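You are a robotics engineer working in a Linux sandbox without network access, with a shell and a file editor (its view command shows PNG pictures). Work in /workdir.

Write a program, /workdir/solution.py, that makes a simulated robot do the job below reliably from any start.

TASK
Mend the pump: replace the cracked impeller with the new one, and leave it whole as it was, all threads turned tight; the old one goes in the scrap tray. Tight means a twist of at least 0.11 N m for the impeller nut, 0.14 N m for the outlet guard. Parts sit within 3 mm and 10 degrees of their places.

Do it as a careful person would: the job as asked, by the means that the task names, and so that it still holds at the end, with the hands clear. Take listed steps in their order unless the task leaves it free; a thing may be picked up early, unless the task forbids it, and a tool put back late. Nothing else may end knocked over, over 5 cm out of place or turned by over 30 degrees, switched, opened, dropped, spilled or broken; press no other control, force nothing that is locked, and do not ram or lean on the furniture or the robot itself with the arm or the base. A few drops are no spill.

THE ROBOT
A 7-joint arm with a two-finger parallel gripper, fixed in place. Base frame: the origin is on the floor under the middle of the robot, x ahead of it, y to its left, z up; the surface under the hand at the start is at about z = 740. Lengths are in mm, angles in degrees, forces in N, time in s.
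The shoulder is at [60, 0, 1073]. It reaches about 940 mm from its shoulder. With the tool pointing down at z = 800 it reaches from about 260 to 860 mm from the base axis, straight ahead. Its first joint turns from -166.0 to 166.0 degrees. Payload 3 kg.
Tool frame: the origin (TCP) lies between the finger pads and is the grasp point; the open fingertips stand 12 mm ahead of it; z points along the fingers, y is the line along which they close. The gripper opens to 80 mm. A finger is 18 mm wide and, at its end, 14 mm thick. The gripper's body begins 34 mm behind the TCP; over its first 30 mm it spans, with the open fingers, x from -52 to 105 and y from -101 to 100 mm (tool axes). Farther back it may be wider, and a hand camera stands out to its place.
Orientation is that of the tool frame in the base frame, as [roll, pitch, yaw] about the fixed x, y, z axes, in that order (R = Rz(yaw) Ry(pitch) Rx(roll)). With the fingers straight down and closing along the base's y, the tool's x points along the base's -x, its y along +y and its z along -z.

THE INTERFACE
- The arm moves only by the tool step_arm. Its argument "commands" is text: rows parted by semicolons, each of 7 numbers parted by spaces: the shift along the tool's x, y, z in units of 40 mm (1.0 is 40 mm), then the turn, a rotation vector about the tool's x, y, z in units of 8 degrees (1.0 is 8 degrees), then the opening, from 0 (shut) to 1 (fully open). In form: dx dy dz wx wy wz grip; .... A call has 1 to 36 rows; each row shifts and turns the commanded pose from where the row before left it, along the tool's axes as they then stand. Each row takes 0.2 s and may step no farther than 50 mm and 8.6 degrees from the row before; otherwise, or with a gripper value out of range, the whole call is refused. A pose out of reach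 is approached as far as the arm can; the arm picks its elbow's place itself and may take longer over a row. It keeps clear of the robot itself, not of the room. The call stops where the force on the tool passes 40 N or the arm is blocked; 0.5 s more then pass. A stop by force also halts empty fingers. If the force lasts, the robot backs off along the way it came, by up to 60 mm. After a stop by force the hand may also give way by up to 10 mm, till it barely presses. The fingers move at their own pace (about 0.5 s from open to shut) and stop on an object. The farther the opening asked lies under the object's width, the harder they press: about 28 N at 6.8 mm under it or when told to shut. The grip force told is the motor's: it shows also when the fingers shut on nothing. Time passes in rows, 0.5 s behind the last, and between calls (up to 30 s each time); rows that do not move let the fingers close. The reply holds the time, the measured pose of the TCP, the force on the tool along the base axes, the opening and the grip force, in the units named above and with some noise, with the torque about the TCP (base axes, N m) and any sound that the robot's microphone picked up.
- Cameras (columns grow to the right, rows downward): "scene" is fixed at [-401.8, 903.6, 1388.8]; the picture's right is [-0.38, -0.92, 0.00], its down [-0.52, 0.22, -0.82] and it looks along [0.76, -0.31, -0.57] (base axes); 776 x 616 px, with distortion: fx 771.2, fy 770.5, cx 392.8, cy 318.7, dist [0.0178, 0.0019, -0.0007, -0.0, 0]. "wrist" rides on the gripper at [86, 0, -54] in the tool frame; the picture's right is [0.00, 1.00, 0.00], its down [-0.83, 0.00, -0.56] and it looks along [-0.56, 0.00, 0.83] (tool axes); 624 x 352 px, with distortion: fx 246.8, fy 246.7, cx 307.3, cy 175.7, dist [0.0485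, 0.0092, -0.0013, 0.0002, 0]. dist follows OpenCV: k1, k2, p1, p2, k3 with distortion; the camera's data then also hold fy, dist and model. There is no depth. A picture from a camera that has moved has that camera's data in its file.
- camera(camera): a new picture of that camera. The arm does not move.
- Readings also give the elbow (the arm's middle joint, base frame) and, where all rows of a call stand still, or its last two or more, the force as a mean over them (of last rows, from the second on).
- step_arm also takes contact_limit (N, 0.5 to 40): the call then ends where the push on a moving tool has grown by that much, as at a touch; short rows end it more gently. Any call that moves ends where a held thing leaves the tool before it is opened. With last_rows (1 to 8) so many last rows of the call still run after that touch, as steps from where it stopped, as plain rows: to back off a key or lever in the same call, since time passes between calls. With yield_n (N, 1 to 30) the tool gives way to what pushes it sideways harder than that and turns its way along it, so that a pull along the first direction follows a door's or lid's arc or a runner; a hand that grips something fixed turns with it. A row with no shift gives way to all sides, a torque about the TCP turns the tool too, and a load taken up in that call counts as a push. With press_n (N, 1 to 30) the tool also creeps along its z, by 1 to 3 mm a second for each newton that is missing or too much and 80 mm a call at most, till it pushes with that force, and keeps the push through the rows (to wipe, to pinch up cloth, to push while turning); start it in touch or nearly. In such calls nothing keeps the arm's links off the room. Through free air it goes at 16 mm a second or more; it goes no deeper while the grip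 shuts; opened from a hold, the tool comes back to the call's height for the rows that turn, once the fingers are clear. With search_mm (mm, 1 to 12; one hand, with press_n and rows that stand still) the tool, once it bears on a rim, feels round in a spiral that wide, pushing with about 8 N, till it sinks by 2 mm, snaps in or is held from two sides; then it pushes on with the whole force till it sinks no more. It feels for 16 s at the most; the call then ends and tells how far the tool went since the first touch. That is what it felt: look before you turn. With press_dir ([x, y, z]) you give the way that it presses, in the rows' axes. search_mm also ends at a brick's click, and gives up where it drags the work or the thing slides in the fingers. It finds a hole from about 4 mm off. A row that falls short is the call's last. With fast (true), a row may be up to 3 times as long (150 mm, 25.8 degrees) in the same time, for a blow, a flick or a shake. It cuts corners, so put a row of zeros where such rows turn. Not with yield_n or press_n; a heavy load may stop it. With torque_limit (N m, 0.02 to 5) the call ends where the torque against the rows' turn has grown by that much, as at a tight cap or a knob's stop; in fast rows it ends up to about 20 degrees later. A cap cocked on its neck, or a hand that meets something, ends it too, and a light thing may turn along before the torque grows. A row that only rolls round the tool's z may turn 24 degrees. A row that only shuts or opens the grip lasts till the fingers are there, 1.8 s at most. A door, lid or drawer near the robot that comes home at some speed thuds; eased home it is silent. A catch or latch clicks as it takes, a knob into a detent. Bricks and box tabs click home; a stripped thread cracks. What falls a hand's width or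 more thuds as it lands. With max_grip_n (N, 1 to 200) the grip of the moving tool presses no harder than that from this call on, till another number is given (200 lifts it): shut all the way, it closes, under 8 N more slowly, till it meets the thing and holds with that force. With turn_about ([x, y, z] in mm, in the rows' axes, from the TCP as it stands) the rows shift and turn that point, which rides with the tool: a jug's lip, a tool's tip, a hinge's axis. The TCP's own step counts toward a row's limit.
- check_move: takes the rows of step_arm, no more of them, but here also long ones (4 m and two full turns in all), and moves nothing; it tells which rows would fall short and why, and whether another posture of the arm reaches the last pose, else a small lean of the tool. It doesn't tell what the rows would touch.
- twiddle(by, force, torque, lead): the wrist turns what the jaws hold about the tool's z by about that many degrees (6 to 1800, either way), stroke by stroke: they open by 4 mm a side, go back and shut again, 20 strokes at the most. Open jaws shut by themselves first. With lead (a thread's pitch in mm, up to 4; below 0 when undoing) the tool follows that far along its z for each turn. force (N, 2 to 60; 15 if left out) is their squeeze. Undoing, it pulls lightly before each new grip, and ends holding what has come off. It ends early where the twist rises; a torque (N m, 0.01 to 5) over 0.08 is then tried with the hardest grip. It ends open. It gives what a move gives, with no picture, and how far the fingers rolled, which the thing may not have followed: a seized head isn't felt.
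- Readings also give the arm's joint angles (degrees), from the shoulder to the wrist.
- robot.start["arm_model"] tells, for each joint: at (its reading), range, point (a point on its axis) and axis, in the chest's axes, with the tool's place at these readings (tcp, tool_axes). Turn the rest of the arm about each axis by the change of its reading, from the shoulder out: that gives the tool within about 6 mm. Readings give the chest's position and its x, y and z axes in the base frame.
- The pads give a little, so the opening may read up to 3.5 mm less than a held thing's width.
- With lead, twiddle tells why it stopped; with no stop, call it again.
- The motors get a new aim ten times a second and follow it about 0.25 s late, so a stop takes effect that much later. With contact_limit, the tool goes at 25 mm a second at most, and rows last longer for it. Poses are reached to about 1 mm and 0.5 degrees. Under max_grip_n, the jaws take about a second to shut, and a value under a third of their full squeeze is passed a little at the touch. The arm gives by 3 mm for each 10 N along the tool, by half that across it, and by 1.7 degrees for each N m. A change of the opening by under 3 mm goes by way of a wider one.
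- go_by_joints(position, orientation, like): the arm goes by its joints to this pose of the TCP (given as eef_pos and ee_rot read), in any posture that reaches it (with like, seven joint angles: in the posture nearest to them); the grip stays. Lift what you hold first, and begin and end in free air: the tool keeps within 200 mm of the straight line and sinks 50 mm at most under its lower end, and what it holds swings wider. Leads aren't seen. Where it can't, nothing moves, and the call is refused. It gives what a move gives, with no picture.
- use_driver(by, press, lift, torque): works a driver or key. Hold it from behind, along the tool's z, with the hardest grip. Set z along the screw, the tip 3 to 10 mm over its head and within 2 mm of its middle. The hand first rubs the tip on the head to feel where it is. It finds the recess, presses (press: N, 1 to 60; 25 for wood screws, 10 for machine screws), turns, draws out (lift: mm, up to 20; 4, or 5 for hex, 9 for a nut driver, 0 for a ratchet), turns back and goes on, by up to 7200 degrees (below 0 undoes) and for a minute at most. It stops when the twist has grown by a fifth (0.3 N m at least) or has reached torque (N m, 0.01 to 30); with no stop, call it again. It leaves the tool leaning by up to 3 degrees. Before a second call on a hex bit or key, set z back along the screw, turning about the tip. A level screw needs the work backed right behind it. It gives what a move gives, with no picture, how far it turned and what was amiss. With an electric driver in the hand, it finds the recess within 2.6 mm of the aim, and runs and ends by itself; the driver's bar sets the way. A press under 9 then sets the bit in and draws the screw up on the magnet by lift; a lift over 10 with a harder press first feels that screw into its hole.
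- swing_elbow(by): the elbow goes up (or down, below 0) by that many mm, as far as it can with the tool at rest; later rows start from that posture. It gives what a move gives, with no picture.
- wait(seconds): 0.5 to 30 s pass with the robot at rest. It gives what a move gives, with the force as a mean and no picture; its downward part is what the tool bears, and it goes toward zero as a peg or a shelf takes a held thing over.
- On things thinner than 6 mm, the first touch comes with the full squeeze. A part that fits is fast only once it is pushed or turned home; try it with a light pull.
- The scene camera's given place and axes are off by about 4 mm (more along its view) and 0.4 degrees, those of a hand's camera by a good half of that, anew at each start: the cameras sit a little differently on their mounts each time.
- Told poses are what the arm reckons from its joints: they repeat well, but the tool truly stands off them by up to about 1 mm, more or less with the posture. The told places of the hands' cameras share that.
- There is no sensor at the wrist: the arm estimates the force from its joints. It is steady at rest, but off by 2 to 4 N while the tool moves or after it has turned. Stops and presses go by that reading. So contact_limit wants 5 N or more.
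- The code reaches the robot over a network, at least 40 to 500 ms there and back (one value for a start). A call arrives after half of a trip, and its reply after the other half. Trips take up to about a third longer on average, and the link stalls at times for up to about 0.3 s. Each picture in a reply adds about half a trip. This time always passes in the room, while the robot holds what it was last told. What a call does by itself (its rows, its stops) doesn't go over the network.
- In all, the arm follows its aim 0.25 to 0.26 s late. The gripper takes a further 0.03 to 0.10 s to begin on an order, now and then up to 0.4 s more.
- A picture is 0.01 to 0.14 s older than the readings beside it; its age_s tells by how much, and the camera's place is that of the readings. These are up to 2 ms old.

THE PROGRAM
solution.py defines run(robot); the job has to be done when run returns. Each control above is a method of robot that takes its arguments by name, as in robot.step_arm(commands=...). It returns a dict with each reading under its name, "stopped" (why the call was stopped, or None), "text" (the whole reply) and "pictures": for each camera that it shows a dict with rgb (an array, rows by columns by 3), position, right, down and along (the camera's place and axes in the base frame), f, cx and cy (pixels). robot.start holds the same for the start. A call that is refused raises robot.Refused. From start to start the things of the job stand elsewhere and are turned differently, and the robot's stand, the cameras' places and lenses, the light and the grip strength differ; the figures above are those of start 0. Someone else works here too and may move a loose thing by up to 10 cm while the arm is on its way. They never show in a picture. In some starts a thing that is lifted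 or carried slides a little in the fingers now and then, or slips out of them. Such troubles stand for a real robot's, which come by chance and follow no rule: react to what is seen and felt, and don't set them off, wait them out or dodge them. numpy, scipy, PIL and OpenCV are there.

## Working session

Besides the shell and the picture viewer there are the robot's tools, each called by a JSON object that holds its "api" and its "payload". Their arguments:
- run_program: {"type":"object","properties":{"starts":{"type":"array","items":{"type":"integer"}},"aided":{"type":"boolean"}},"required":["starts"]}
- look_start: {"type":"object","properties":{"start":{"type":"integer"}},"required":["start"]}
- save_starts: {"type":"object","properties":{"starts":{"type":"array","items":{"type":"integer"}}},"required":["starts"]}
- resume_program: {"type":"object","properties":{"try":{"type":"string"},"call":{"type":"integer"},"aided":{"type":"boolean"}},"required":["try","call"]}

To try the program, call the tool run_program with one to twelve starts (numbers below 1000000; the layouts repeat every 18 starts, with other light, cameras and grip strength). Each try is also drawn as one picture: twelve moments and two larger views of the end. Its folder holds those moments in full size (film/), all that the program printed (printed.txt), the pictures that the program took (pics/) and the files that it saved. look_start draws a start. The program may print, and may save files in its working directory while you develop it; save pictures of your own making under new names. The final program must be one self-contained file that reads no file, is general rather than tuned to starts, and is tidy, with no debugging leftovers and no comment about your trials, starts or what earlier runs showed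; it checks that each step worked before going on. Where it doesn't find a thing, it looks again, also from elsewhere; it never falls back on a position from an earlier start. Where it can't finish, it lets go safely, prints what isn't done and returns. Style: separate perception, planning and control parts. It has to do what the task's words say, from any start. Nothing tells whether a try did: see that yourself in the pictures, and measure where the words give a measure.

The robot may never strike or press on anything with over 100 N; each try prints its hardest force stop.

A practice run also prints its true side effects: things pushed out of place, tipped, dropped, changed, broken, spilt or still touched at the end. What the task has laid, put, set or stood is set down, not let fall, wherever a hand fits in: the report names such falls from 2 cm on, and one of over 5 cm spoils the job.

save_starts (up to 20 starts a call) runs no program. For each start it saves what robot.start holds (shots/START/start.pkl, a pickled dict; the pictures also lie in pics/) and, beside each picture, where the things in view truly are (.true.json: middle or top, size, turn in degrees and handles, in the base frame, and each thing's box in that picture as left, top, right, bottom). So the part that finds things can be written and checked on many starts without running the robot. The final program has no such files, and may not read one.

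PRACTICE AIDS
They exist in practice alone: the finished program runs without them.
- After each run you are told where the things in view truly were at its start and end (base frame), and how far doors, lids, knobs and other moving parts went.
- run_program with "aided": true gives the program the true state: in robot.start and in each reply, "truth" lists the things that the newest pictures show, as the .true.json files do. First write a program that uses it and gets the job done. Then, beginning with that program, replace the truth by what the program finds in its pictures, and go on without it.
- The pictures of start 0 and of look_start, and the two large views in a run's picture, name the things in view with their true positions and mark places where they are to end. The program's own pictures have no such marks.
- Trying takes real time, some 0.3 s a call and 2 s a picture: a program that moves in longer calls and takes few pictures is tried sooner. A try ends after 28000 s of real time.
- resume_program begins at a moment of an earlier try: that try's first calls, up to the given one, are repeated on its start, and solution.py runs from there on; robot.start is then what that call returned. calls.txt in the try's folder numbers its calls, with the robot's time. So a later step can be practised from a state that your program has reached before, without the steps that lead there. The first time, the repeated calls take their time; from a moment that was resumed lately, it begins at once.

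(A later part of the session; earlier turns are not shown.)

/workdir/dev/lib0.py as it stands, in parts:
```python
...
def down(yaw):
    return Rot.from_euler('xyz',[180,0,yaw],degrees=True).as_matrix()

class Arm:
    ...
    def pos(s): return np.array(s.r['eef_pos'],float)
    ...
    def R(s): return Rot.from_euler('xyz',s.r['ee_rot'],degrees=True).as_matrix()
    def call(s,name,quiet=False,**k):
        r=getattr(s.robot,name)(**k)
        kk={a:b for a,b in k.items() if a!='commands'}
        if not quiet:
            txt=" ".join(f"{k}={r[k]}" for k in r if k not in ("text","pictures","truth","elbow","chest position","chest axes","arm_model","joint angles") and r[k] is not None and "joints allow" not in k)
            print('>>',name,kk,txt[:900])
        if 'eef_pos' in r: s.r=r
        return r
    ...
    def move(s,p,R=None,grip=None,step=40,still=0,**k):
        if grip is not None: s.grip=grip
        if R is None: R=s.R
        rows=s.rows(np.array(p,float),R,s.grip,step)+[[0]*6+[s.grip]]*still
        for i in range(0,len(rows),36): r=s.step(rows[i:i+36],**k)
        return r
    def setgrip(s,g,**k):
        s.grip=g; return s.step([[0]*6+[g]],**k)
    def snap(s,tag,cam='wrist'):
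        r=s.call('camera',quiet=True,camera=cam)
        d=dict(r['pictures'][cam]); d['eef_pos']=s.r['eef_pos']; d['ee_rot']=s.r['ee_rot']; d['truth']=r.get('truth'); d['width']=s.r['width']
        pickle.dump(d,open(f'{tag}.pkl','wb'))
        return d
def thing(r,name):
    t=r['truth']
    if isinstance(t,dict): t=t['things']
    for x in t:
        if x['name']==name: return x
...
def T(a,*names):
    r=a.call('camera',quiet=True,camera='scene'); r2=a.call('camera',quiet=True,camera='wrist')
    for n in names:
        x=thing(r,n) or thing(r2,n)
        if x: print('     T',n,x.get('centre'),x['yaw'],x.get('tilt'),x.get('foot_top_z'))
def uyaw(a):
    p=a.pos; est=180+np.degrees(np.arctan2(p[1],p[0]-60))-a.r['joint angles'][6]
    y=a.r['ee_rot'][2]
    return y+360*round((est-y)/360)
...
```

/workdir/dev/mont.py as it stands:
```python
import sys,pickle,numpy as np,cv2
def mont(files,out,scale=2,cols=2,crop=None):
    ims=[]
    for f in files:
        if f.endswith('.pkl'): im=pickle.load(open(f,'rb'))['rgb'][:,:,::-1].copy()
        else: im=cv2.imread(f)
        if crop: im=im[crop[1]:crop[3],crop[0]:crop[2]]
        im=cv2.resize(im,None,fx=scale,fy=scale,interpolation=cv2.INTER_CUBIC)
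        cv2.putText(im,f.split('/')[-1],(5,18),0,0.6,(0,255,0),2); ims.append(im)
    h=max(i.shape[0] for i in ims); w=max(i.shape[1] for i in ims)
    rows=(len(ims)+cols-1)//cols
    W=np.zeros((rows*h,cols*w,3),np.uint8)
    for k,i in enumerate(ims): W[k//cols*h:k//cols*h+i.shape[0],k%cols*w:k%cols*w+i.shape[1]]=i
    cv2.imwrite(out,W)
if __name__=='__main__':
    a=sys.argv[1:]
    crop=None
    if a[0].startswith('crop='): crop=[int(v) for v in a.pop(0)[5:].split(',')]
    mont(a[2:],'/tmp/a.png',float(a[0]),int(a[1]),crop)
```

{"api": "resume_program", "payload": {"try": "runs/005_start0", "call": 75, "aided": true}}

```text
start 0: the program ran to its end; ended at 307 s after 24 calls; force stops 0; side effects: pump impeller old is still touched; picture: runs/007_start0/film.png
truly, at the start (base frame, mm): new impeller middle [458.0, 517.0, 752.0], turned -13.0 degrees; impeller nut middle [290.0, 643.0, 839.0], turned -45.0 degrees; outlet guard middle [290.0, 643.0, 840.0], turned -45.0 degrees; cracked impeller middle [290.0, 643.0, 819.0], turned -45.0 degrees; scrap tray top [159.0, 834.0, 744.0], turned -44.0 degrees; blue plug middle [493.0, 272.0, 747.0], turned 17.0 degrees; green plug middle [526.0, 304.0, 747.0], turned 17.0 degrees; red plug middle [558.0, 337.0, 747.0], turned 17.0 degrees; yellow plug middle [591.0, 369.0, 747.0], turned 17.0 degrees
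truly, at the end (base frame, mm): new impeller middle [458.0, 517.0, 752.0], turned -13.0 degrees; impeller nut middle [326.0, 439.0, 747.0], turned 117.0 degrees; outlet guard middle [423.0, 353.0, 770.0], turned 124.0 degrees; cracked impeller middle [290.0, 644.0, 869.0], turned -45.0 degrees; scrap tray top [159.0, 834.0, 744.0], turned -44.0 degrees; pump unit leaflet middle [487.0, 783.0, 873.0], turned -51.0 degrees; scrap tray middle [159.0, 834.0, 755.0], turned -44.0 degrees; yellow plug middle [591.0, 369.0, 747.0], turned 17.0 degrees; red plug middle [558.0, 337.0, 747.0], turned 17.0 degrees; green plug middle [526.0, 304.0, 747.0], turned 17.0 degrees; blue plug middle [493.0, 272.0, 747.0], turned 17.0 degrees
>> step_arm {} t=295.8 eef_pos=[289.4, 643.2, 844.0] ee_rot=[-179.9, -0.1, -135.0] ft_force=[-0.8, 1.2, -0.5] wrist_torque=[-0.22, -0.23, -0.07] width=19.4 finger_force=16.1
     T cracked impeller [290.0, 644.0, 830.0] -45.0 0 [817.0, 842.0]
>> step_arm {} t=297.1 eef_pos=[289.0, 643.0, 853.9] ee_rot=[-179.9, -0.1, -135.0] ft_force=[-0.8, 1.2, -0.8] wrist_torque=[-0.2, -0.28, 0.0] width=19.4 finger_force=16.6
     T cracked impeller [290.0, 644.0, 840.0] -45.0 0 [827.0, 852.0]
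>> step_arm {} t=298.4 eef_pos=[289.2, 643.0, 863.7] ee_rot=[-179.9, -0.1, -135.0] ft_force=[-0.5, 0.8, -1.8] wrist_torque=[-0.12, -0.17, 0.14] width=19.4 finger_force=16.5
     T cracked impeller [290.0, 644.0, 849.0] -45.0 0 [837.0, 862.0]
>> step_arm {} t=299.7 eef_pos=[289.3, 643.1, 873.5] ee_rot=[-179.9, -0.1, -135.0] ft_force=[-0.4, 0.6, -0.7] wrist_torque=[-0.13, -0.21, 0.1] width=19.4 finger_force=16.6
     T cracked impeller [290.0, 644.0, 859.0] -45.0 0 [847.0, 872.0]
>> step_arm {} t=301.0 eef_pos=[289.2, 643.2, 883.8] ee_rot=[-179.9, -0.1, -135.0] ft_force=[-0.3, 0.0, -2.4] wrist_torque=[-0.13, -0.13, -0.03] width=19.4 finger_force=16.6
     T cracked impeller [290.0, 644.0, 870.0] -45.0 0 [857.0, 882.0]
>> wait {'seconds': 1} t=302.9 eef_pos=[289.1, 643.2, 883.5] ee_rot=[-179.9, -0.1, -135.0] ft_force=[-0.1, 0.7, -1.4] mean force=[-0.18, 0.6, -1.61] wrist_torque=[-0.2, -0.12, -0.03] width=19.4 finger_force=17.2
     T cracked impeller [290.0, 644.0, 869.0] -45.0 0 [857.0, 882.0]
>> wait {'seconds': 1} t=304.8 eef_pos=[289.1, 643.2, 883.5] ee_rot=[-179.9, -0.1, -135.0] ft_force=[0.0, 0.7, -1.0] mean force=[0.07, 0.66, -1.17] wrist_torque=[-0.2, -0.14, -0.04] width=19.4 finger_force=16.3
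     T cracked impeller [290.0, 644.0, 869.0] -45.0 0 [857.0, 882.0]
>> wait {'seconds': 1} t=306.7 eef_pos=[289.1, 643.2, 883.5] ee_rot=[-179.9, -0.1, -135.0] ft_force=[0.0, 0.1, -1.2] mean force=[0.1, 0.42, -1.13] wrist_torque=[-0.12, -0.17, -0.02] width=19.4 finger_force=16.6
     T cracked impeller [290.0, 644.0, 869.0] -45.0 0 [857.0, 882.0]
```

```bash
cd /workdir; cat >> dev/lib0.py <<'E'
def lean(R,p,deg):
    r=np.array([p[0]-60,p[1],0.]); r/=np.linalg.norm(r)
    return Rot.from_rotvec(np.cross(r,Z)*deg,degrees=True).as_matrix()@R
E
cat > dev/e6.py <<'E'
def run(robot):
    a=Arm(robot); a.grip=0
    g=np.array([290,643,0.])
    a.setgrip(0,max_grip_n=200)
    a.snap('o_held')
    t=np.array([159,834,0.])
    for d in (0,10,15,20,25):
        rows=a.rows(t+Z*775,lean(down(225),t,d),0,step=1000,ang=1000)
        r=robot.check_move(commands=';'.join(' '.join(f'{v:.5f}' for v in r) for r in rows))
        print(d,{k:v for k,v in r.items()})
    Rl=lean(down(225),t,15)
    a.move(t+Z*860,Rl)
    a.move(t+Z*795,Rl)
    a.move(t+Z*760,Rl,step=3,contact_limit=6)
    T(a,'cracked impeller')
    a.snap('o_down')
    a.setgrip(0.5)
    T(a,'cracked impeller')
    a.move(t+Z*860,Rl); a.snap('tray')
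    a.move(g+Z*880,down(225),grip=1); a.snap('s880')
    a.move(g+Z*860+V*70,down(225)); a.snap('s860b')
    a.move(g+Z*860,down(225)); a.snap('s860')
    a.move(g+Z*880,down(225))
    n=np.array([458,517,0.])
    a.move(n+Z*880,down(225-28))
    a.move(n+Z*790+V*50,down(225-28),grip=0.45); a.snap('n790b')
    a.move(n+Z*790,down(225-28),grip=0.45)
    a.move(n+Z*767.5,down(225-28),step=4,contact_limit=6)
    a.setgrip(0)
    a.snap('n_grip')
    a.move(n+Z*880,down(225-28)); T(a,'new impeller')
    a.move(g+Z*880,down(225-60)); T(a,'new impeller'); a.snap('n_over')
E
cat dev/lib0.py dev/e6.py > solution.py; tail -12 runs/007_start0/calls.txt | tr '\n' ';'
```

```text
88 301.0 s step_arm;89 301.1 s camera;90 301.3 s camera;91 302.9 s wait;92 303.0 s camera;93 303.2 s camera;94 304.8 s wait;95 304.9 s camera;96 305.1 s camera;97 306.7 s wait;98 306.9 s camera;99 307.0 s camera;
```

{"api": "resume_program", "payload": {"try": "runs/007_start0", "call": 91, "aided": true}}

```text
start 0: the program ran to its end; ended at 330 s after 39 calls; force stops 0; side effects: pump impeller is still touched; picture: runs/008_start0/film.png
truly, at the start (base frame, mm): new impeller middle [458.0, 517.0, 752.0], turned -13.0 degrees; impeller nut middle [290.0, 643.0, 839.0], turned -45.0 degrees; outlet guard middle [290.0, 643.0, 840.0], turned -45.0 degrees; cracked impeller middle [290.0, 643.0, 819.0], turned -45.0 degrees; scrap tray top [159.0, 834.0, 744.0], turned -44.0 degrees; blue plug middle [493.0, 272.0, 747.0], turned 17.0 degrees; green plug middle [526.0, 304.0, 747.0], turned 17.0 degrees; red plug middle [558.0, 337.0, 747.0], turned 17.0 degrees; yellow plug middle [591.0, 369.0, 747.0], turned 17.0 degrees
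truly, at the end (base frame, mm): new impeller middle [292.0, 643.0, 864.0], turned -45.0 degrees; impeller nut middle [326.0, 439.0, 747.0], turned 117.0 degrees; outlet guard middle [423.0, 353.0, 770.0], turned 124.0 degrees; cracked impeller middle [159.0, 835.0, 756.0], turned -44.0 degrees; scrap tray top [159.0, 834.0, 744.0], turned -44.0 degrees; pump unit leaflet middle [487.0, 783.0, 873.0], turned -51.0 degrees; scrap tray middle [159.0, 834.0, 755.0], turned -44.0 degrees; yellow plug middle [591.0, 369.0, 747.0], turned 17.0 degrees; red plug middle [558.0, 337.0, 747.0], turned 17.0 degrees; green plug middle [526.0, 304.0, 747.0], turned 17.0 degrees; blue plug middle [493.0, 272.0, 747.0], turned 17.0 degrees
0, 785.0]
>> step_arm {} t=311.7 eef_pos=[159.1, 834.3, 776.6] ee_rot=[170.1, 11.5, -135.8] ft_force=[-0.5, 0.5, 0.0] mean force=[-0.58, 0.18, -0.25] wrist_torque=[-0.2, 0.07, 0.06] width=40.3 finger_force=0.1
     T cracked impeller [159.0, 835.0, 756.0] -44.0 0 [744.0, 769.0]
>> step_arm {} t=313.3 eef_pos=[158.5, 833.5, 859.7] ee_rot=[170.7, 11.6, -136.2] ft_force=[1.5, 0.3, -1.4] wrist_torque=[-0.04, 0.17, -0.01] width=40.3 finger_force=0.1
>> step_arm {} t=315.2 eef_pos=[289.6, 643.2, 881.2] ee_rot=[179.8, 0.6, -134.9] ft_force=[-0.2, 0.8, 0.3] wrist_torque=[-0.03, -0.08, 0.03] width=79.9 finger_force=0.0
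>> step_arm {} t=316.5 eef_pos=[340.0, 692.8, 858.6] ee_rot=[-179.7, -0.3, -134.9] ft_force=[-0.9, 0.8, 1.1] wrist_torque=[-0.02, -0.1, 0.06] width=79.9 finger_force=0.0
>> step_arm {} t=317.6 eef_pos=[289.9, 642.3, 860.2] ee_rot=[179.7, 0.1, -135.5] ft_force=[0.4, 1.9, 0.8] wrist_torque=[-0.17, 0.0, -0.01] width=79.9 finger_force=0.1
>> step_arm {} t=318.7 eef_pos=[289.6, 643.9, 879.9] ee_rot=[-179.8, 0.1, -134.9] ft_force=[-1.0, 0.2, 1.4] wrist_torque=[0.05, -0.1, -0.14] width=79.9 finger_force=0.1
>> step_arm {} t=320.5 eef_pos=[458.8, 518.1, 880.2] ee_rot=[179.9, -0.1, -162.7] ft_force=[-0.6, 0.1, -0.5] wrist_torque=[0.12, -0.16, -0.03] width=79.9 finger_force=0.1
>> step_arm {} t=321.7 eef_pos=[493.7, 551.7, 790.4] ee_rot=[-179.9, -0.3, -163.2] ft_force=[-0.6, 1.1, 0.3] wrist_torque=[0.02, -0.16, -0.12] width=36.4 finger_force=0.1
>> step_arm {} t=322.9 eef_pos=[457.5, 516.7, 789.7] ee_rot=[-179.9, 0.4, -162.9] ft_force=[0.4, 1.2, -0.4] wrist_torque=[-0.03, -0.09, -0.05] width=36.4 finger_force=0.1
>> step_arm {'contact_limit': 6} t=324.6 eef_pos=[458.8, 517.3, 766.9] ee_rot=[179.9, -0.2, -162.9] ft_force=[-1.3, 0.7, -0.2] wrist_torque=[-0.04, -0.16, 0.07] width=36.4 finger_force=0.1
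>> step_arm {} t=325.6 eef_pos=[458.8, 517.2, 766.8] ee_rot=[179.9, -0.2, -162.9] ft_force=[-1.1, 0.9, -0.5] mean force=[-1.29, 0.76, -0.29] wrist_torque=[-0.06, -0.14, 0.07] width=19.1 finger_force=28.3
>> step_arm {} t=327.0 eef_pos=[456.8, 516.6, 880.2] ee_rot=[179.9, -0.3, -162.9] ft_force=[-1.5, 0.5, -0.5] wrist_torque=[0.06, 0.06, 0.01] width=19.1 finger_force=28.7
     T new impeller [456.0, 517.0, 866.0] -13.0 0 [854.0, 879.0]
>> step_arm {} t=329.9 eef_pos=[292.3, 643.1, 878.1] ee_rot=[-179.9, 0.4, 164.7] ft_force=[-3.3, 1.9, -2.2] wrist_torque=[-0.06, -0.27, 0.0] width=19.1 finger_force=28.1
     T new impeller [292.0, 643.0, 864.0] -45.0 1 [851.0, 877.0]
```

```bash
cd /workdir; head -12 runs/008_start0/printed.txt | cut -c1-420; tail -3 runs/008_start0/calls.txt; cd runs/008_start0; python3 ../../dev/mont.py 1.5 2 o_held.pkl o_down.pkl tray.pkl s880.pkl s860b.pkl n790b.pkl n_grip.pkl n_over.pkl
```

```text
>> step_arm {'max_grip_n': 200} t=304.2 eef_pos=[289.1, 643.3, 883.5] ee_rot=[-179.9, -0.1, -135.0] ft_force=[0.1, 0.7, -1.2] mean force=[0.0, 0.75, -1.26] wrist_torque=[-0.19, -0.12, -0.04] width=19.1 finger_force=28.0
0 {'stopped': None, 'text': 'would fall short: row 1 (row 1: the arm is stretched; short by 52.0 mm and 0.0 degrees; no clear posture reaches the last pose from here)', 'would fall short': 'row 1 (row 1: the arm is stretched; short by 52.0 mm and 0.0 degrees; no clear posture reaches the last pose from here)', 'truth': [{'name': 'new impeller', 'centre': [458.0, 517.0, 752.0], 'size': [72.0, 69.0, 25.0], 'yaw': -13.0
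10 {'stopped': None, 'text': 'would fall short: row 1 (row 1: the arm is stretched; short by 9.0 mm and 0.0 degrees; no clear posture reaches the last pose from here)', 'would fall short': 'row 1 (row 1: the arm is stretched; short by 9.0 mm and 0.0 degrees; no clear posture reaches the last pose from here)', 'truth': [{'name': 'new impeller', 'centre': [458.0, 517.0, 752.0], 'size': [72.0, 69.0, 25.0], 'yaw': -13.0,
15 {'stopped': None, 'text': 'every row is in reach', 'every row is in reach': '', 'truth': [{'name': 'new impeller', 'centre': [458.0, 517.0, 752.0], 'size': [72.0, 69.0, 25.0], 'yaw': -13.0, 'tilt': 0, 'foot_top_z': [740.0, 765.0]}, {'name': 'impeller nut', 'centre': [326.0, 439.0, 747.0], 'size': [24.0, 22.0, 14.0], 'yaw': 117.0, 'tilt': 0, 'foot_top_z': [740.0, 754.0]}, {'name': 'outlet guard', 'centre': [423.0, 
20 {'stopped': None, 'text': 'every row is in reach', 'every row is in reach': '', 'truth': [{'name': 'new impeller', 'centre': [458.0, 517.0, 752.0], 'size': [72.0, 69.0, 25.0], 'yaw': -13.0, 'tilt': 0, 'foot_top_z': [740.0, 765.0]}, {'name': 'impeller nut', 'centre': [326.0, 439.0, 747.0], 'size': [24.0, 22.0, 14.0], 'yaw': 117.0, 'tilt': 0, 'foot_top_z': [740.0, 754.0]}, {'name': 'outlet guard', 'centre': [423.0, 
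25 {'stopped': None, 'text': 'every row is in reach', 'every row is in reach': '', 'truth': [{'name': 'new impeller', 'centre': [458.0, 517.0, 752.0], 'size': [72.0, 69.0, 25.0], 'yaw': -13.0, 'tilt': 0, 'foot_top_z': [740.0, 765.0]}, {'name': 'impeller nut', 'centre': [326.0, 439.0, 747.0], 'size': [24.0, 22.0, 14.0], 'yaw': 117.0, 'tilt': 0, 'foot_top_z': [740.0, 754.0]}, {'name': 'outlet guard', 'centre': [423.0, 
>> step_arm {} t=306.6 eef_pos=[159.9, 833.5, 860.3] ee_rot=[171.0, 11.9, -136.2] ft_force=[-0.4, 0.9, -1.4] wrist_torque=[-0.23, -0.35, 0.17] width=19.1 finger_force=27.9
>> step_arm {} t=307.8 eef_pos=[157.6, 834.3, 793.9] ee_rot=[170.6, 11.7, -135.7] ft_force=[-0.8, -0.3, -2.0] wrist_torque=[-0.1, -0.22, 0.09] width=19.1 finger_force=27.6
>> step_arm {'contact_limit': 6} stopped=stopped in row 9: the force on the tool changed by as much as was asked; the commanded pose now lies on the row's line, as far along as the tool got t=310.2 eef_pos=[159.3, 834.8, 776.4] ee_rot=[170.6, 11.7, -135.7] ft_force=[-0.7, 0.0, 0.0] wrist_torque=[-0.19, -0.04, 0.06] width=19.1 finger_force=28.6 stopped in row 9=the force on the tool changed by as much as was asked; th
     T cracked impeller [160.0, 839.0, 763.0] -43.0 12 [740.0, 785.0]
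>> step_arm {} t=311.7 eef_pos=[159.1, 834.3, 776.6] ee_rot=[170.1, 11.5, -135.8] ft_force=[-0.5, 0.5, 0.0] mean force=[-0.58, 0.18, -0.25] wrist_torque=[-0.2, 0.07, 0.06] width=40.3 finger_force=0.1
     T cracked impeller [159.0, 835.0, 756.0] -44.0 0 [744.0, 769.0]
128 329.9 s camera
129 330.1 s camera
130 330.2 s camera
```

View /tmp/a.png

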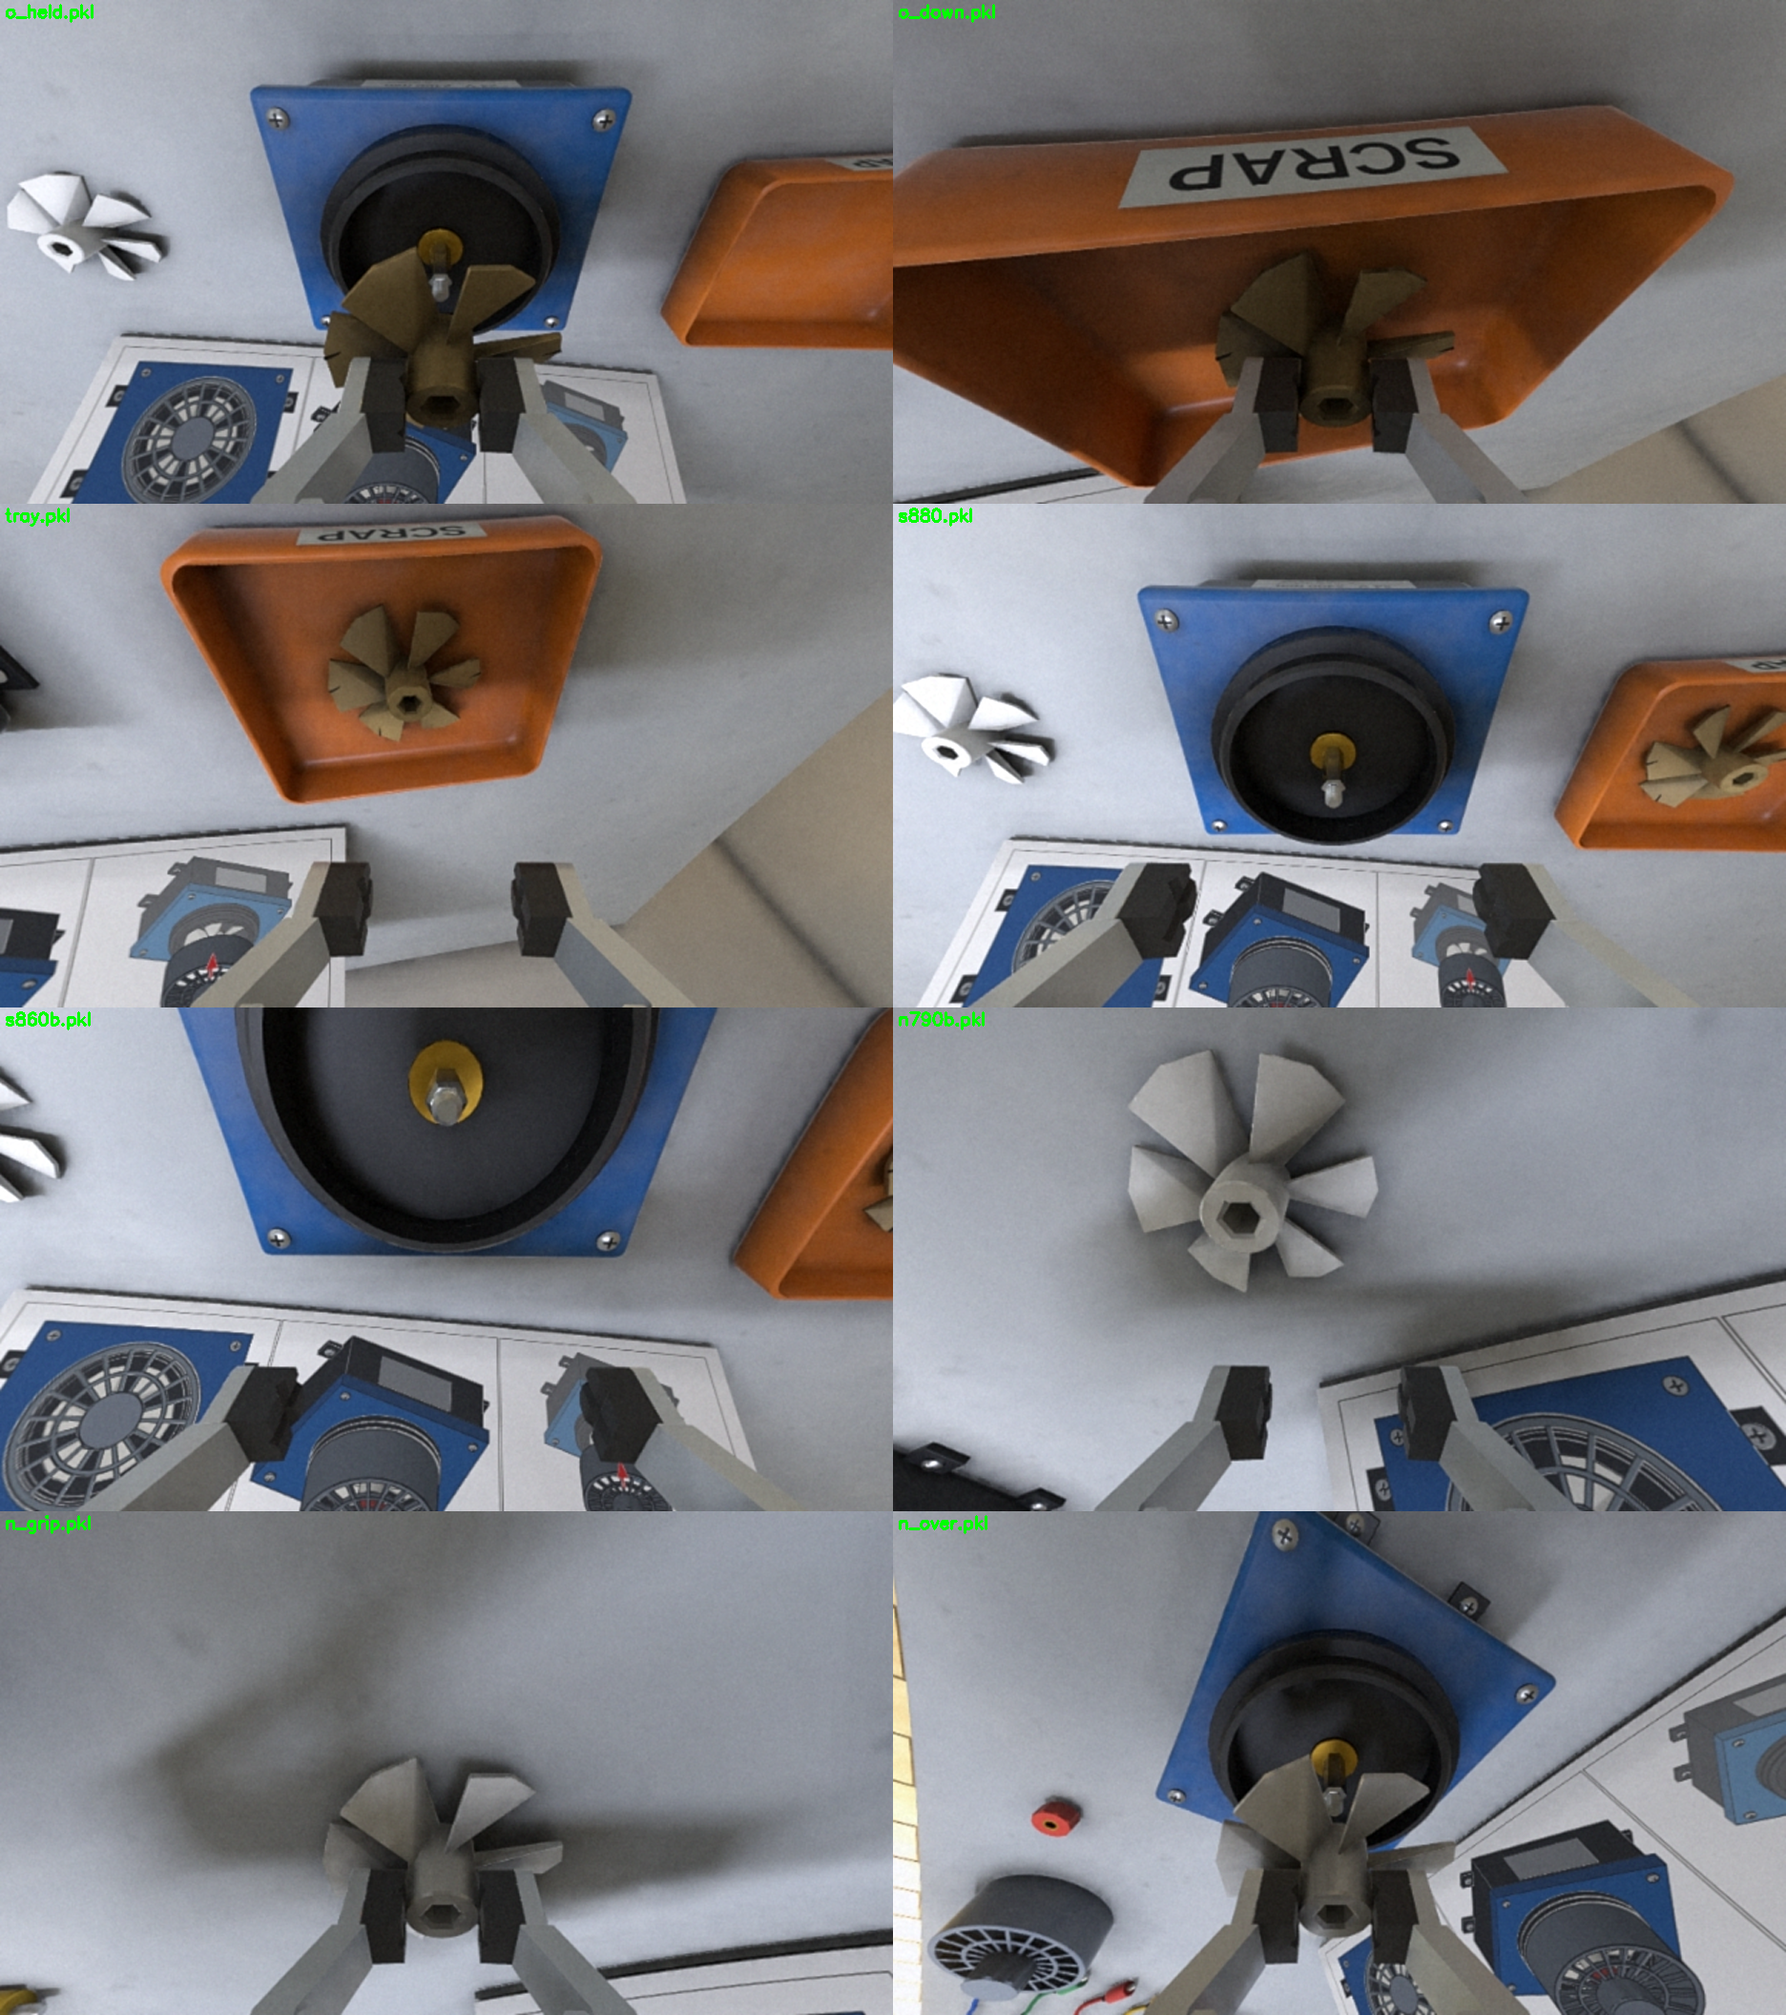

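```bash
cd /workdir; cat >> dev/lib0.py <<'E'
def settle(a,p,R,tol=0.2,n=5,verbose=False):
    for i in range(n):
        e=np.array(p)-a.pos; er=np.degrees(Rot.from_matrix(a.R.T@R).magnitude())
        if verbose: print('   settle',i,np.round(e,2),round(er,2))
        if np.linalg.norm(e)<tol+0.1 and er<0.2: break
        rows=a.rows(np.array(p,float),R,a.grip)
        a.call('step_arm',quiet=True,commands=';'.join(' '.join(f'{v:.5f}' for v in r) for r in rows))
def brief(a,tag=''):
    r=a.r; print('  ',tag,r['t'],r['eef_pos'],r['ee_rot'],r.get('mean force',r['ft_force']),r['wrist_torque'],r['width'],(r['stopped'] or '')[:60])
def qstep(a,rows,**k):
    return a.call('step_arm',quiet=True,commands=';'.join(' '.join(f'{v:.5f}' for v in r) for r in rows),**k)
def sink(a,d,step=2,**k):
    n=int(np.ceil(abs(d)/step)); return qstep(a,[[0,0,d/n/40,0,0,0,a.grip]]*n,**k)
E
cat > dev/e7.py <<'E'
def run(robot):
    a=Arm(robot); a.grip=0
    g=np.array([290,643,0.])
    for k,(dx,dy,dyaw) in enumerate([(0,0,0),(1,0,0),(0,-1.5,0),(0,0,5),(0,0,-10),(0,0,20),(2.2,0,0),(0,0,0)]):
        settle(a,g+[dx,dy,871],down(165+dyaw),verbose=k<2)
        print('try',dx,dy,dyaw); T(a,'new impeller')
        sink(a,40,step=2,contact_limit=7); brief(a)
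        T(a,'new impeller')
        if k<7:
            sink(a,a.pos[2]-871,step=4); brief(a,'up')
    a.snap('n_in')
    a.setgrip(0.45)
    T(a,'new impeller')
    sink(a,-45,step=20)
    a.snap('n_in2')
E
cat dev/lib0.py dev/e7.py > solution.py
```

```text
(no output)
```

{"api": "resume_program", "payload": {"try": "runs/008_start0", "call": 127, "aided": true}}

```text
start 0: the program ran to its end; ended at 425 s after 93 calls; force stops 0; side effects: none; picture: runs/009_start0/film.png
truly, at the start (base frame, mm): new impeller middle [458.0, 517.0, 752.0], turned -13.0 degrees; impeller nut middle [290.0, 643.0, 839.0], turned -45.0 degrees; outlet guard middle [290.0, 643.0, 840.0], turned -45.0 degrees; cracked impeller middle [290.0, 643.0, 819.0], turned -45.0 degrees; scrap tray top [159.0, 834.0, 744.0], turned -44.0 degrees; blue plug middle [493.0, 272.0, 747.0], turned 17.0 degrees; green plug middle [526.0, 304.0, 747.0], turned 17.0 degrees; red plug middle [558.0, 337.0, 747.0], turned 17.0 degrees; yellow plug middle [591.0, 369.0, 747.0], turned 17.0 degrees
truly, at the end (base frame, mm): new impeller middle [290.0, 644.0, 819.0], turned -44.0 degrees; impeller nut middle [326.0, 439.0, 747.0], turned 117.0 degrees; outlet guard middle [423.0, 353.0, 770.0], turned 124.0 degrees; cracked impeller middle [159.0, 835.0, 756.0], turned -44.0 degrees; scrap tray top [159.0, 834.0, 744.0], turned -44.0 degrees; pump unit leaflet middle [487.0, 783.0, 873.0], turned -51.0 degrees; scrap tray middle [159.0, 834.0, 755.0], turned -44.0 degrees; yellow plug middle [591.0, 369.0, 747.0], turned 17.0 degrees; red plug middle [558.0, 337.0, 747.0], turned 17.0 degrees; green plug middle [526.0, 304.0, 747.0], turned 17.0 degrees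; blue plug middle [493.0, 272.0, 747.0], turned 17.0 degrees
2.9, 870.9] [179.8, 0.5, 164.8] [-0.2, -0.6, -0.8] [0.1, -0.02, -0.13] 19.1 
try 0 -1.5 0
     T new impeller [289.0, 642.0, 857.0] -45.0 1 [844.0, 870.0]
    364.0 [290.2, 642.7, 833.8] [179.7, 0.0, 164.7] [3.3, 3.6, 1.1] [-0.05, 0.28, 0.05] 19.1 stopped in row 20: the force on the tool changed by as much 
     T new impeller [290.0, 643.0, 820.0] -45.0 0 [807.0, 832.0]
   up 366.9 [289.7, 641.6, 870.7] [179.9, -0.1, 164.7] [2.2, 0.0, -0.2] [-0.1, 0.39, -0.09] 19.1 
try 0 0 5
     T new impeller [289.0, 644.0, 857.0] -39.0 0 [844.0, 870.0]
    376.1 [290.1, 643.6, 833.6] [-179.9, -0.1, 170.3] [1.1, -2.3, 0.9] [0.2, 0.12, 0.11] 19.1 stopped in row 20: the force on the tool changed by as much 
     T new impeller [290.0, 644.0, 820.0] -39.0 0 [807.0, 832.0]
   up 379.0 [289.5, 643.4, 871.0] [180.0, -0.2, 170.3] [0.5, -1.2, -2.3] [0.12, 0.13, -0.12] 19.1 
try 0 0 -10
     T new impeller [290.0, 644.0, 857.0] -55.0 0 [845.0, 870.0]
    388.3 [290.3, 643.3, 833.6] [179.9, 0.3, 154.7] [-2.6, 0.9, 4.9] [-0.25, 0.03, 0.21] 19.1 
     T new impeller [290.0, 643.0, 819.0] -55.0 0 [807.0, 832.0]
   up 391.2 [289.8, 642.6, 868.3] [179.9, 0.3, 154.6] [-2.0, 0.2, -1.5] [0.04, -0.15, 0.1] 19.1 
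try 0 0 20
     T new impeller [289.0, 643.0, 856.0] -25.0 0 [843.0, 868.0]
    398.8 [290.5, 643.4, 856.0] [179.9, 0.1, -175.1] [-1.7, 0.1, 2.5] [-0.05, -0.27, 0.05] 19.1 stopped in row 10: the force on the tool changed by as much 
     T new impeller [290.0, 643.0, 842.0] -25.0 0 [829.0, 854.0]
   up 400.5 [289.9, 643.3, 870.7] [179.9, 0.0, -175.1] [0.0, 1.5, 0.4] [-0.08, -0.14, -0.21] 19.1 
try 2.2 0 0
     T new impeller [292.0, 642.0, 856.0] -45.0 1 [844.0, 869.0]
    409.5 [290.7, 643.4, 838.0] [-179.7, -0.1, 164.8] [-3.1, 1.8, -1.1] [-0.09, -0.04, 0.18] 19.1 stopped in row 19: the force on the tool changed by as much 
     T new impeller [290.0, 643.0, 824.0] -45.0 3 [809.0, 839.0]
   up 412.2 [292.4, 643.2, 872.1] [-179.7, -0.1, 164.8] [-0.7, 1.3, -0.9] [-0.03, 0.04, 0.02] 19.1 
try 0 0 0
     T new impeller [289.0, 644.0, 857.0] -44.0 3 [843.0, 872.0]
    421.2 [290.4, 643.7, 833.8] [-180.0, 0.1, 165.2] [1.4, -1.4, 5.7] [-0.21, -0.07, -0.15] 19.1 
     T new impeller [290.0, 644.0, 820.0] -44.0 1 [806.0, 833.0]
>> step_arm {} t=423.1 eef_pos=[290.4, 643.6, 833.8] ee_rot=[-180.0, 0.0, 165.2] ft_force=[0.0, -0.7, 1.7] mean force=[0.7, -0.6, 1.71] wrist_torque=[-0.03, -0.11, -0.13] width=36.4 finger_force=0.1
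     T new impeller [290.0, 644.0, 819.0] -44.0 0 [807.0, 832.0]
```

```bash
cd /workdir; head -32 runs/009_start0/printed.txt | cut -c1-200; tail -1 runs/009_start0/calls.txt
```

```text
   settle 0 [-2.3 -0.2 -7.1] 0.51
   settle 1 [ 1.3 -0.5 -0.3] 0.22
   settle 2 [ 0.   0.2 -0.3] 0.36
   settle 3 [0.  0.2 0.1] 0.22
   settle 4 [0.1 0.2 0.3] 0.51
try 0 0 0
     T new impeller [290.0, 644.0, 857.0] -45.0 0 [844.0, 869.0]
    339.8 [290.5, 643.7, 833.7] [179.8, 0.0, 164.8] [-1.5, -1.7, 2.9] [0.14, -0.38, 0.0] 19.1 stopped in row 20: the force on the tool changed by as much 
     T new impeller [290.0, 644.0, 820.0] -45.0 0 [807.0, 832.0]
   up 342.7 [290.3, 643.6, 870.8] [179.8, 0.0, 164.9] [-0.1, -1.5, -0.2] [0.19, -0.22, 0.01] 19.1 
   settle 0 [ 0.7 -0.6  0.2] 0.22
   settle 1 [0.2 0.2 0.4] 0.37
   settle 2 [ 0.5  0.2 -0.7] 0.22
   settle 3 [-0.7 -0.3  0.6] 0.36
   settle 4 [ 0.6  0.  -0.1] 0.33
try 1 0 0
     T new impeller [291.0, 643.0, 857.0] -45.0 1 [844.0, 870.0]
    352.1 [290.5, 643.1, 833.8] [179.8, 0.5, 164.8] [-1.1, 0.5, 1.9] [0.06, 0.05, 0.01] 19.1 stopped in row 20: the force on the tool changed by as much 
     T new impeller [290.0, 643.0, 820.0] -45.0 0 [807.0, 832.0]
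   up 354.9 [291.0, 642.9, 870.9] [179.8, 0.5, 164.8] [-0.2, -0.6, -0.8] [0.1, -0.02, -0.13] 19.1 
try 0 -1.5 0
     T new impeller [289.0, 642.0, 857.0] -45.0 1 [844.0, 870.0]
    364.0 [290.2, 642.7, 833.8] [179.7, 0.0, 164.7] [3.3, 3.6, 1.1] [-0.05, 0.28, 0.05] 19.1 stopped in row 20: the force on the tool changed by as much 
     T new impeller [290.0, 643.0, 820.0] -45.0 0 [807.0, 832.0]
   up 366.9 [289.7, 641.6, 870.7] [179.9, -0.1, 164.7] [2.2, 0.0, -0.2] [-0.1, 0.39, -0.09] 19.1 
try 0 0 5
     T new impeller [289.0, 644.0, 857.0] -39.0 0 [844.0, 870.0]
    376.1 [290.1, 643.6, 833.6] [-179.9, -0.1, 170.3] [1.1, -2.3, 0.9] [0.2, 0.12, 0.11] 19.1 stopped in row 20: the force on the tool changed by as much 
     T new impeller [290.0, 644.0, 820.0] -39.0 0 [807.0, 832.0]
   up 379.0 [289.5, 643.4, 871.0] [180.0, -0.2, 170.3] [0.5, -1.2, -2.3] [0.12, 0.13, -0.12] 19.1 
try 0 0 -10
     T new impeller [290.0, 644.0, 857.0] -55.0 0 [845.0, 870.0]
220 424.7 s camera
```

```bash
cd /workdir; cat > dev/e8.py <<'E'
def run(robot):
    a=Arm(robot); a.grip=0.5
    g=np.array([290,643,0.]); p=np.array([326.2,438.7,0])
    a.move(p+Z*880,down(225))
    a.move(p+Z*775,down(225))
    settle(a,p+Z*765,down(225),tol=0.4)
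    sink(a,11,contact_limit=6)
    a.setgrip(0); a.snap('nut_grip')
    a.move(p+Z*875,down(225))
    a.move(g+Z*875,down(225))
    settle(a,g+[0,0.3,862],down(225),tol=0.4)
    a.snap('nut_over'); T(a,'impeller nut')
    sink(a,18,step=1,contact_limit=5); brief(a); T(a,'impeller nut')
    a.snap('nut_touch')
    for i in range(4):
        r=a.call('twiddle',by=1800,lead=1.0,force=20,torque=0.2)
        T(a,'impeller nut','new impeller')
        if r['stopped']: break
    print(r['text'][:r['text'].find('truth')])
    a.snap('nut_done')
E
cat dev/lib0.py dev/e8.py > solution.py
```

```text
(no output)
```

{"api": "resume_program", "payload": {"try": "runs/009_start0", "call": 220, "aided": true}}

```text
start 0: the program ran to its end; ended at 599 s after 31 calls; force stops 0; side effects: none; picture: runs/010_start0/film.png
truly, at the start (base frame, mm): new impeller middle [458.0, 517.0, 752.0], turned -13.0 degrees; impeller nut middle [290.0, 643.0, 839.0], turned -45.0 degrees; outlet guard middle [290.0, 643.0, 840.0], turned -45.0 degrees; cracked impeller middle [290.0, 643.0, 819.0], turned -45.0 degrees; scrap tray top [159.0, 834.0, 744.0], turned -44.0 degrees; blue plug middle [493.0, 272.0, 747.0], turned 17.0 degrees; green plug middle [526.0, 304.0, 747.0], turned 17.0 degrees; red plug middle [558.0, 337.0, 747.0], turned 17.0 degrees; yellow plug middle [591.0, 369.0, 747.0], turned 17.0 degrees
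truly, at the end (base frame, mm): new impeller middle [290.0, 644.0, 819.0], turned -44.0 degrees; impeller nut middle [290.0, 643.0, 839.0], turned 144.0 degrees; outlet guard middle [423.0, 353.0, 770.0], turned 124.0 degrees; cracked impeller middle [159.0, 835.0, 756.0], turned -44.0 degrees; scrap tray top [159.0, 834.0, 744.0], turned -44.0 degrees; pump unit leaflet middle [487.0, 783.0, 873.0], turned -51.0 degrees; scrap tray middle [159.0, 834.0, 755.0], turned -44.0 degrees; red plug middle [558.0, 337.0, 747.0], turned 17.0 degrees; green plug middle [526.0, 304.0, 747.0], turned 17.0 degrees; blue plug middle [493.0, 272.0, 747.0], turned 17.0 degrees
e=[2.1, -1.6, 0.5] mean force=[1.62, -1.36, 0.92] wrist_torque=[0.04, 0.04, 0.16] width=22.0 finger_force=28.4
>> step_arm {} t=436.5 eef_pos=[325.7, 438.0, 874.8] ee_rot=[180.0, -0.3, -135.3] ft_force=[-0.4, -1.0, -0.6] wrist_torque=[-0.02, -0.15, 0.02] width=22.0 finger_force=28.0
>> step_arm {} t=438.2 eef_pos=[290.1, 644.1, 875.4] ee_rot=[-179.9, 0.0, -135.0] ft_force=[1.0, -0.4, 0.2] wrist_torque=[0.02, -0.12, -0.01] width=22.0 finger_force=28.2
     T impeller nut [290.0, 643.0, 855.0] 117.0 1 [847.0, 862.0]
    443.2 [290.1, 643.4, 852.1] [-179.9, 0.1, -135.0] [1.0, -0.2, 0.3] [-0.08, -0.04, -0.02] 22.0 stopped in row 11: the force on the tool changed by as much 
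     T impeller nut [290.0, 643.0, 845.0] 117.0 0 [838.0, 852.0]
>> twiddle {'by': 1800, 'lead': 1.0, 'force': 20, 'torque': 0.2} t=511.6 eef_pos=[289.8, 643.5, 848.9] ee_rot=[-179.5, 0.2, 124.3] ft_force=[0.0, 3.2, -4.0] mean force=[0.19, 3.32, -4.2] wrist_torque=[0.04, -0.08, -0.17] width=35.3 finger_force=0.2 fingers rolled=1180.0 strokes=8
     T impeller nut [290.0, 643.0, 842.0] 17.0 0 [835.0, 849.0]
     T new impeller [290.0, 644.0, 819.0] -44.0 0 [807.0, 832.0]
>> twiddle {'by': 1800, 'lead': 1.0, 'force': 20, 'torque': 0.2} t=587.2 eef_pos=[290.2, 643.8, 847.4] ee_rot=[179.6, -1.0, -99.2] ft_force=[0.1, -1.3, 1.5] mean force=[0.26, -1.58, 1.61] wrist_torque=[-0.05, 0.13, -0.1] width=34.6 finger_force=0.0 fingers rolled=984.0 strokes=8
     T impeller nut [290.0, 643.0, 839.0] 145.0 0 [832.0, 846.0]
     T new impeller [290.0, 644.0, 819.0] -44.0 0 [807.0, 832.0]
>> twiddle {'by': 1800, 'lead': 1.0, 'force': 20, 'torque': 0.2} stopped=the twist at the wrist rose to the torque asked for t=598.9 eef_pos=[290.1, 643.7, 847.5] ee_rot=[179.8, -0.9, -108.4] ft_force=[-0.3, -1.6, 1.6] mean force=[-0.2, -1.4, 1.68] wrist_torque=[0.02, 0.0, 0.03] width=36.4 finger_force=0.0 fingers rolled=2.0 strokes=2
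     T impeller nut [290.0, 643.0, 839.0] 144.0 0 [832.0, 846.0]
     T new impeller [290.0, 644.0, 819.0] -44.0 0 [807.0, 832.0]
t: 598.9
eef_pos: [290.1, 643.7, 847.5]
ee_rot: [179.8, -0.9, -108.4]
ft_force: [-0.3, -1.6, 1.6]
mean force: [-0.2, -1.4, 1.68]
wrist_torque: [0.02, 0.0, 0.03]
width: 36.4
finger_force: 0.0
joint angles: [56.2, 41.1, 16.5, 94.0, -14.3, 47.9, 7.0]
elbow: [188.9, 234.9, 1259.0]
chest position: [-0.1, 0.1, 1073.0]
chest axes: [[1.0, 0.0, 0.0], [0.0, 1.0, 0.0], [0.0, 0.0, 1.0]]
fingers rolled: 2.0
strokes: 2
stopped: the twist at the wrist rose to the torque asked fo
```

```bash
cd /workdir; cat > dev/e9.py <<'E'
def tq(a):
    v=[]
    for i in range(3):
        r=a.call('wait',quiet=True,seconds=0.5); v.append(r['wrist_torque'][2])
    return v
def yawof(a,n):
    r=a.call('camera',quiet=True,camera='wrist'); return thing(r,n)['yaw']
def run(robot):
    a=Arm(robot); a.grip=0
    a.setgrip(0,max_grip_n=200)
    print(tq(a),yawof(a,'impeller nut'))
    for d in [2]*5+[4]*8+[-4]*12:
        r=qstep(a,[[0,0,0,0,0,d/8,0]])
        print(d,r['ee_rot'][2],r['wrist_torque'][2],tq(a),r['width'],yawof(a,'impeller nut'),[ (k,r[k]) for k in r if 'sound' in k or 'heard' in k],r['stopped'])
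E
cat dev/lib0.py dev/e9.py > solution.py; tail -8 runs/010_start0/calls.txt | tr '\n' ';'; grep twiddle runs/010_start0/calls.txt | tail -3
```

```text
244 511.9 s camera;245 587.2 s twiddle;246 587.2 s camera;247 587.4 s camera;248 598.9 s twiddle;249 598.9 s camera;250 599.2 s camera;251 599.4 s camera;242 511.6 s twiddle
245 587.2 s twiddle
248 598.9 s twiddle
```

{"api": "resume_program", "payload": {"try": "runs/010_start0", "call": 250, "aided": true}}

```text
start 0: the program ran to its end; ended at 710 s after 130 calls; force stops 0; side effects: pump nut is still touched; picture: runs/011_start0/film.png
truly, at the start (base frame, mm): new impeller middle [458.0, 517.0, 752.0], turned -13.0 degrees; impeller nut middle [290.0, 643.0, 839.0], turned -45.0 degrees; outlet guard middle [290.0, 643.0, 840.0], turned -45.0 degrees; cracked impeller middle [290.0, 643.0, 819.0], turned -45.0 degrees; scrap tray top [159.0, 834.0, 744.0], turned -44.0 degrees; blue plug middle [493.0, 272.0, 747.0], turned 17.0 degrees; green plug middle [526.0, 304.0, 747.0], turned 17.0 degrees; red plug middle [558.0, 337.0, 747.0], turned 17.0 degrees; yellow plug middle [591.0, 369.0, 747.0], turned 17.0 degrees
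truly, at the end (base frame, mm): new impeller middle [290.0, 644.0, 819.0], turned -44.0 degrees; impeller nut middle [290.0, 643.0, 839.0], turned -175.0 degrees; outlet guard middle [423.0, 353.0, 770.0], turned 124.0 degrees; cracked impeller middle [159.0, 835.0, 756.0], turned -44.0 degrees; scrap tray top [159.0, 834.0, 744.0], turned -44.0 degrees; pump unit leaflet middle [487.0, 783.0, 873.0], turned -51.0 degrees; scrap tray middle [159.0, 834.0, 755.0], turned -44.0 degrees; red plug middle [558.0, 337.0, 747.0], turned 17.0 degrees; green plug middle [526.0, 304.0, 747.0], turned 17.0 degrees; blue plug middle [493.0, 272.0, 747.0], turned 17.0 degrees
>> step_arm {'max_grip_n': 200} t=600.3 eef_pos=[290.3, 643.8, 847.8] ee_rot=[179.8, -0.9, -108.4] ft_force=[-0.5, -4.2, 2.6] mean force=[-0.23, -1.79, 1.47] wrist_torque=[0.16, -0.03, -0.02] width=22.0 finger_force=27.5
[0.0, -0.04, -0.09] 144.0
2 -110.0 0.21 [0.05, 0.13, -0.03] 22.0 143.0 [] None
2 -111.8 0.25 [0.14, 0.02, -0.06] 22.0 142.0 [] None
2 -113.8 0.17 [0.18, -0.03, 0.09] 22.0 140.0 [] None
2 -115.7 0.22 [0.04, -0.06, -0.01] 22.0 138.0 [] None
2 -117.8 0.13 [-0.03, 0.02, 0.04] 22.0 137.0 [] None
4 -122.2 0.13 [-0.04, -0.04, -0.09] 22.3 136.0 [] None
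4 -126.1 0.11 [0.01, -0.05, 0.02] 22.7 136.0 [] None
4 -130.3 0.13 [-0.08, -0.16, 0.03] 22.7 136.0 [] None
4 -134.3 0.03 [-0.03, -0.05, -0.04] 22.7 136.0 [] None
4 -138.4 0.06 [0.01, -0.04, -0.1] 22.7 136.0 [] None
4 -142.3 0.05 [-0.08, -0.11, -0.05] 22.7 136.0 [] None
4 -146.4 0.02 [-0.12, -0.14, -0.19] 22.3 136.0 [] None
4 -150.2 -0.05 [-0.09, -0.16, -0.29] 22.0 136.0 [] None
-4 -147.1 -0.29 [-0.23, -0.19, -0.1] 22.0 140.0 [] None
-4 -143.0 -0.3 [-0.23, -0.08, -0.02] 22.0 143.0 [] None
-4 -138.8 -0.14 [-0.06, -0.18, 0.03] 22.0 148.0 [] None
-4 -134.5 -0.05 [0.03, -0.06, 0.07] 22.0 152.0 [] None
-4 -130.9 -0.06 [-0.09, -0.08, -0.05] 22.0 156.0 [] None
-4 -126.7 -0.04 [0.02, -0.01, 0.08] 22.0 160.0 [] None
-4 -122.6 -0.02 [-0.09, 0.01, 0.07] 22.0 164.0 [] None
-4 -118.6 0.0 [0.02, 0.04, 0.09] 22.0 168.0 [] None
-4 -114.5 -0.02 [-0.06, 0.0, -0.04] 22.0 172.0 [] None
-4 -110.4 -0.06 [-0.1, -0.01, -0.06] 22.0 176.0 [] None
-4 -106.4 -0.06 [-0.07, -0.08, -0.05] 22.0 -179.0 [] None
-4 -102.4 -0.05 [-0.05, -0.08, -0.04] 22.0 -175.0 [] None
```

```bash
cd /workdir; cat > dev/e10.py <<'E'
def yawof(a,n):
    r=a.call('camera',quiet=True,camera='wrist'); return thing(r,n)['yaw']
def roll(a,d,per,**k):
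    n=int(np.ceil(abs(d)/per)); y=uyaw(a)
    r=qstep(a,[[0,0,0,0,0,d/n/8,a.grip]]*n,**k)
    return round(y-uyaw(a),1),r['wrist_torque'][2],bool(r['stopped'])
def run(robot):
    a=Arm(robot); a.r=robot.wait(seconds=0.5); a.grip=0.45
    print('air, wait',[a.call('wait',quiet=True,seconds=0.5)['wrist_torque'][2] for i in range(20)])
    for lim in (0.05,0.1,0.15,0.2):
        o=[]
        for i in range(4):
            roll(a,-(250-uyaw(a))*-1 if False else uyaw(a)-260,20)
            o.append(roll(a,40,2,torque_limit=lim))
        print('air',lim,o)
    roll(a,uyaw(a)-280,20)
    print('air steps',[roll(a,4,4)[1] for i in range(15)])
    for lim in (0.1,0.15,0.2,0.25,0.3,0.4):
        o=[]
        for i in range(3):
            a.grip=0.45; qstep(a,[[0]*6+[0.45]])
            roll(a,uyaw(a)-265,20); roll(a,10,10)
            a.grip=0; qstep(a,[[0]*7],max_grip_n=200)
            o.append(roll(a,40,2,torque_limit=lim)+(yawof(a,'impeller nut'),a.r['width']))
        print('nut',lim,o)
    print(a.r['text'][:a.r['text'].find('truth')])
E
cat dev/lib0.py dev/e10.py > solution.py
```

```text
(no output)
```

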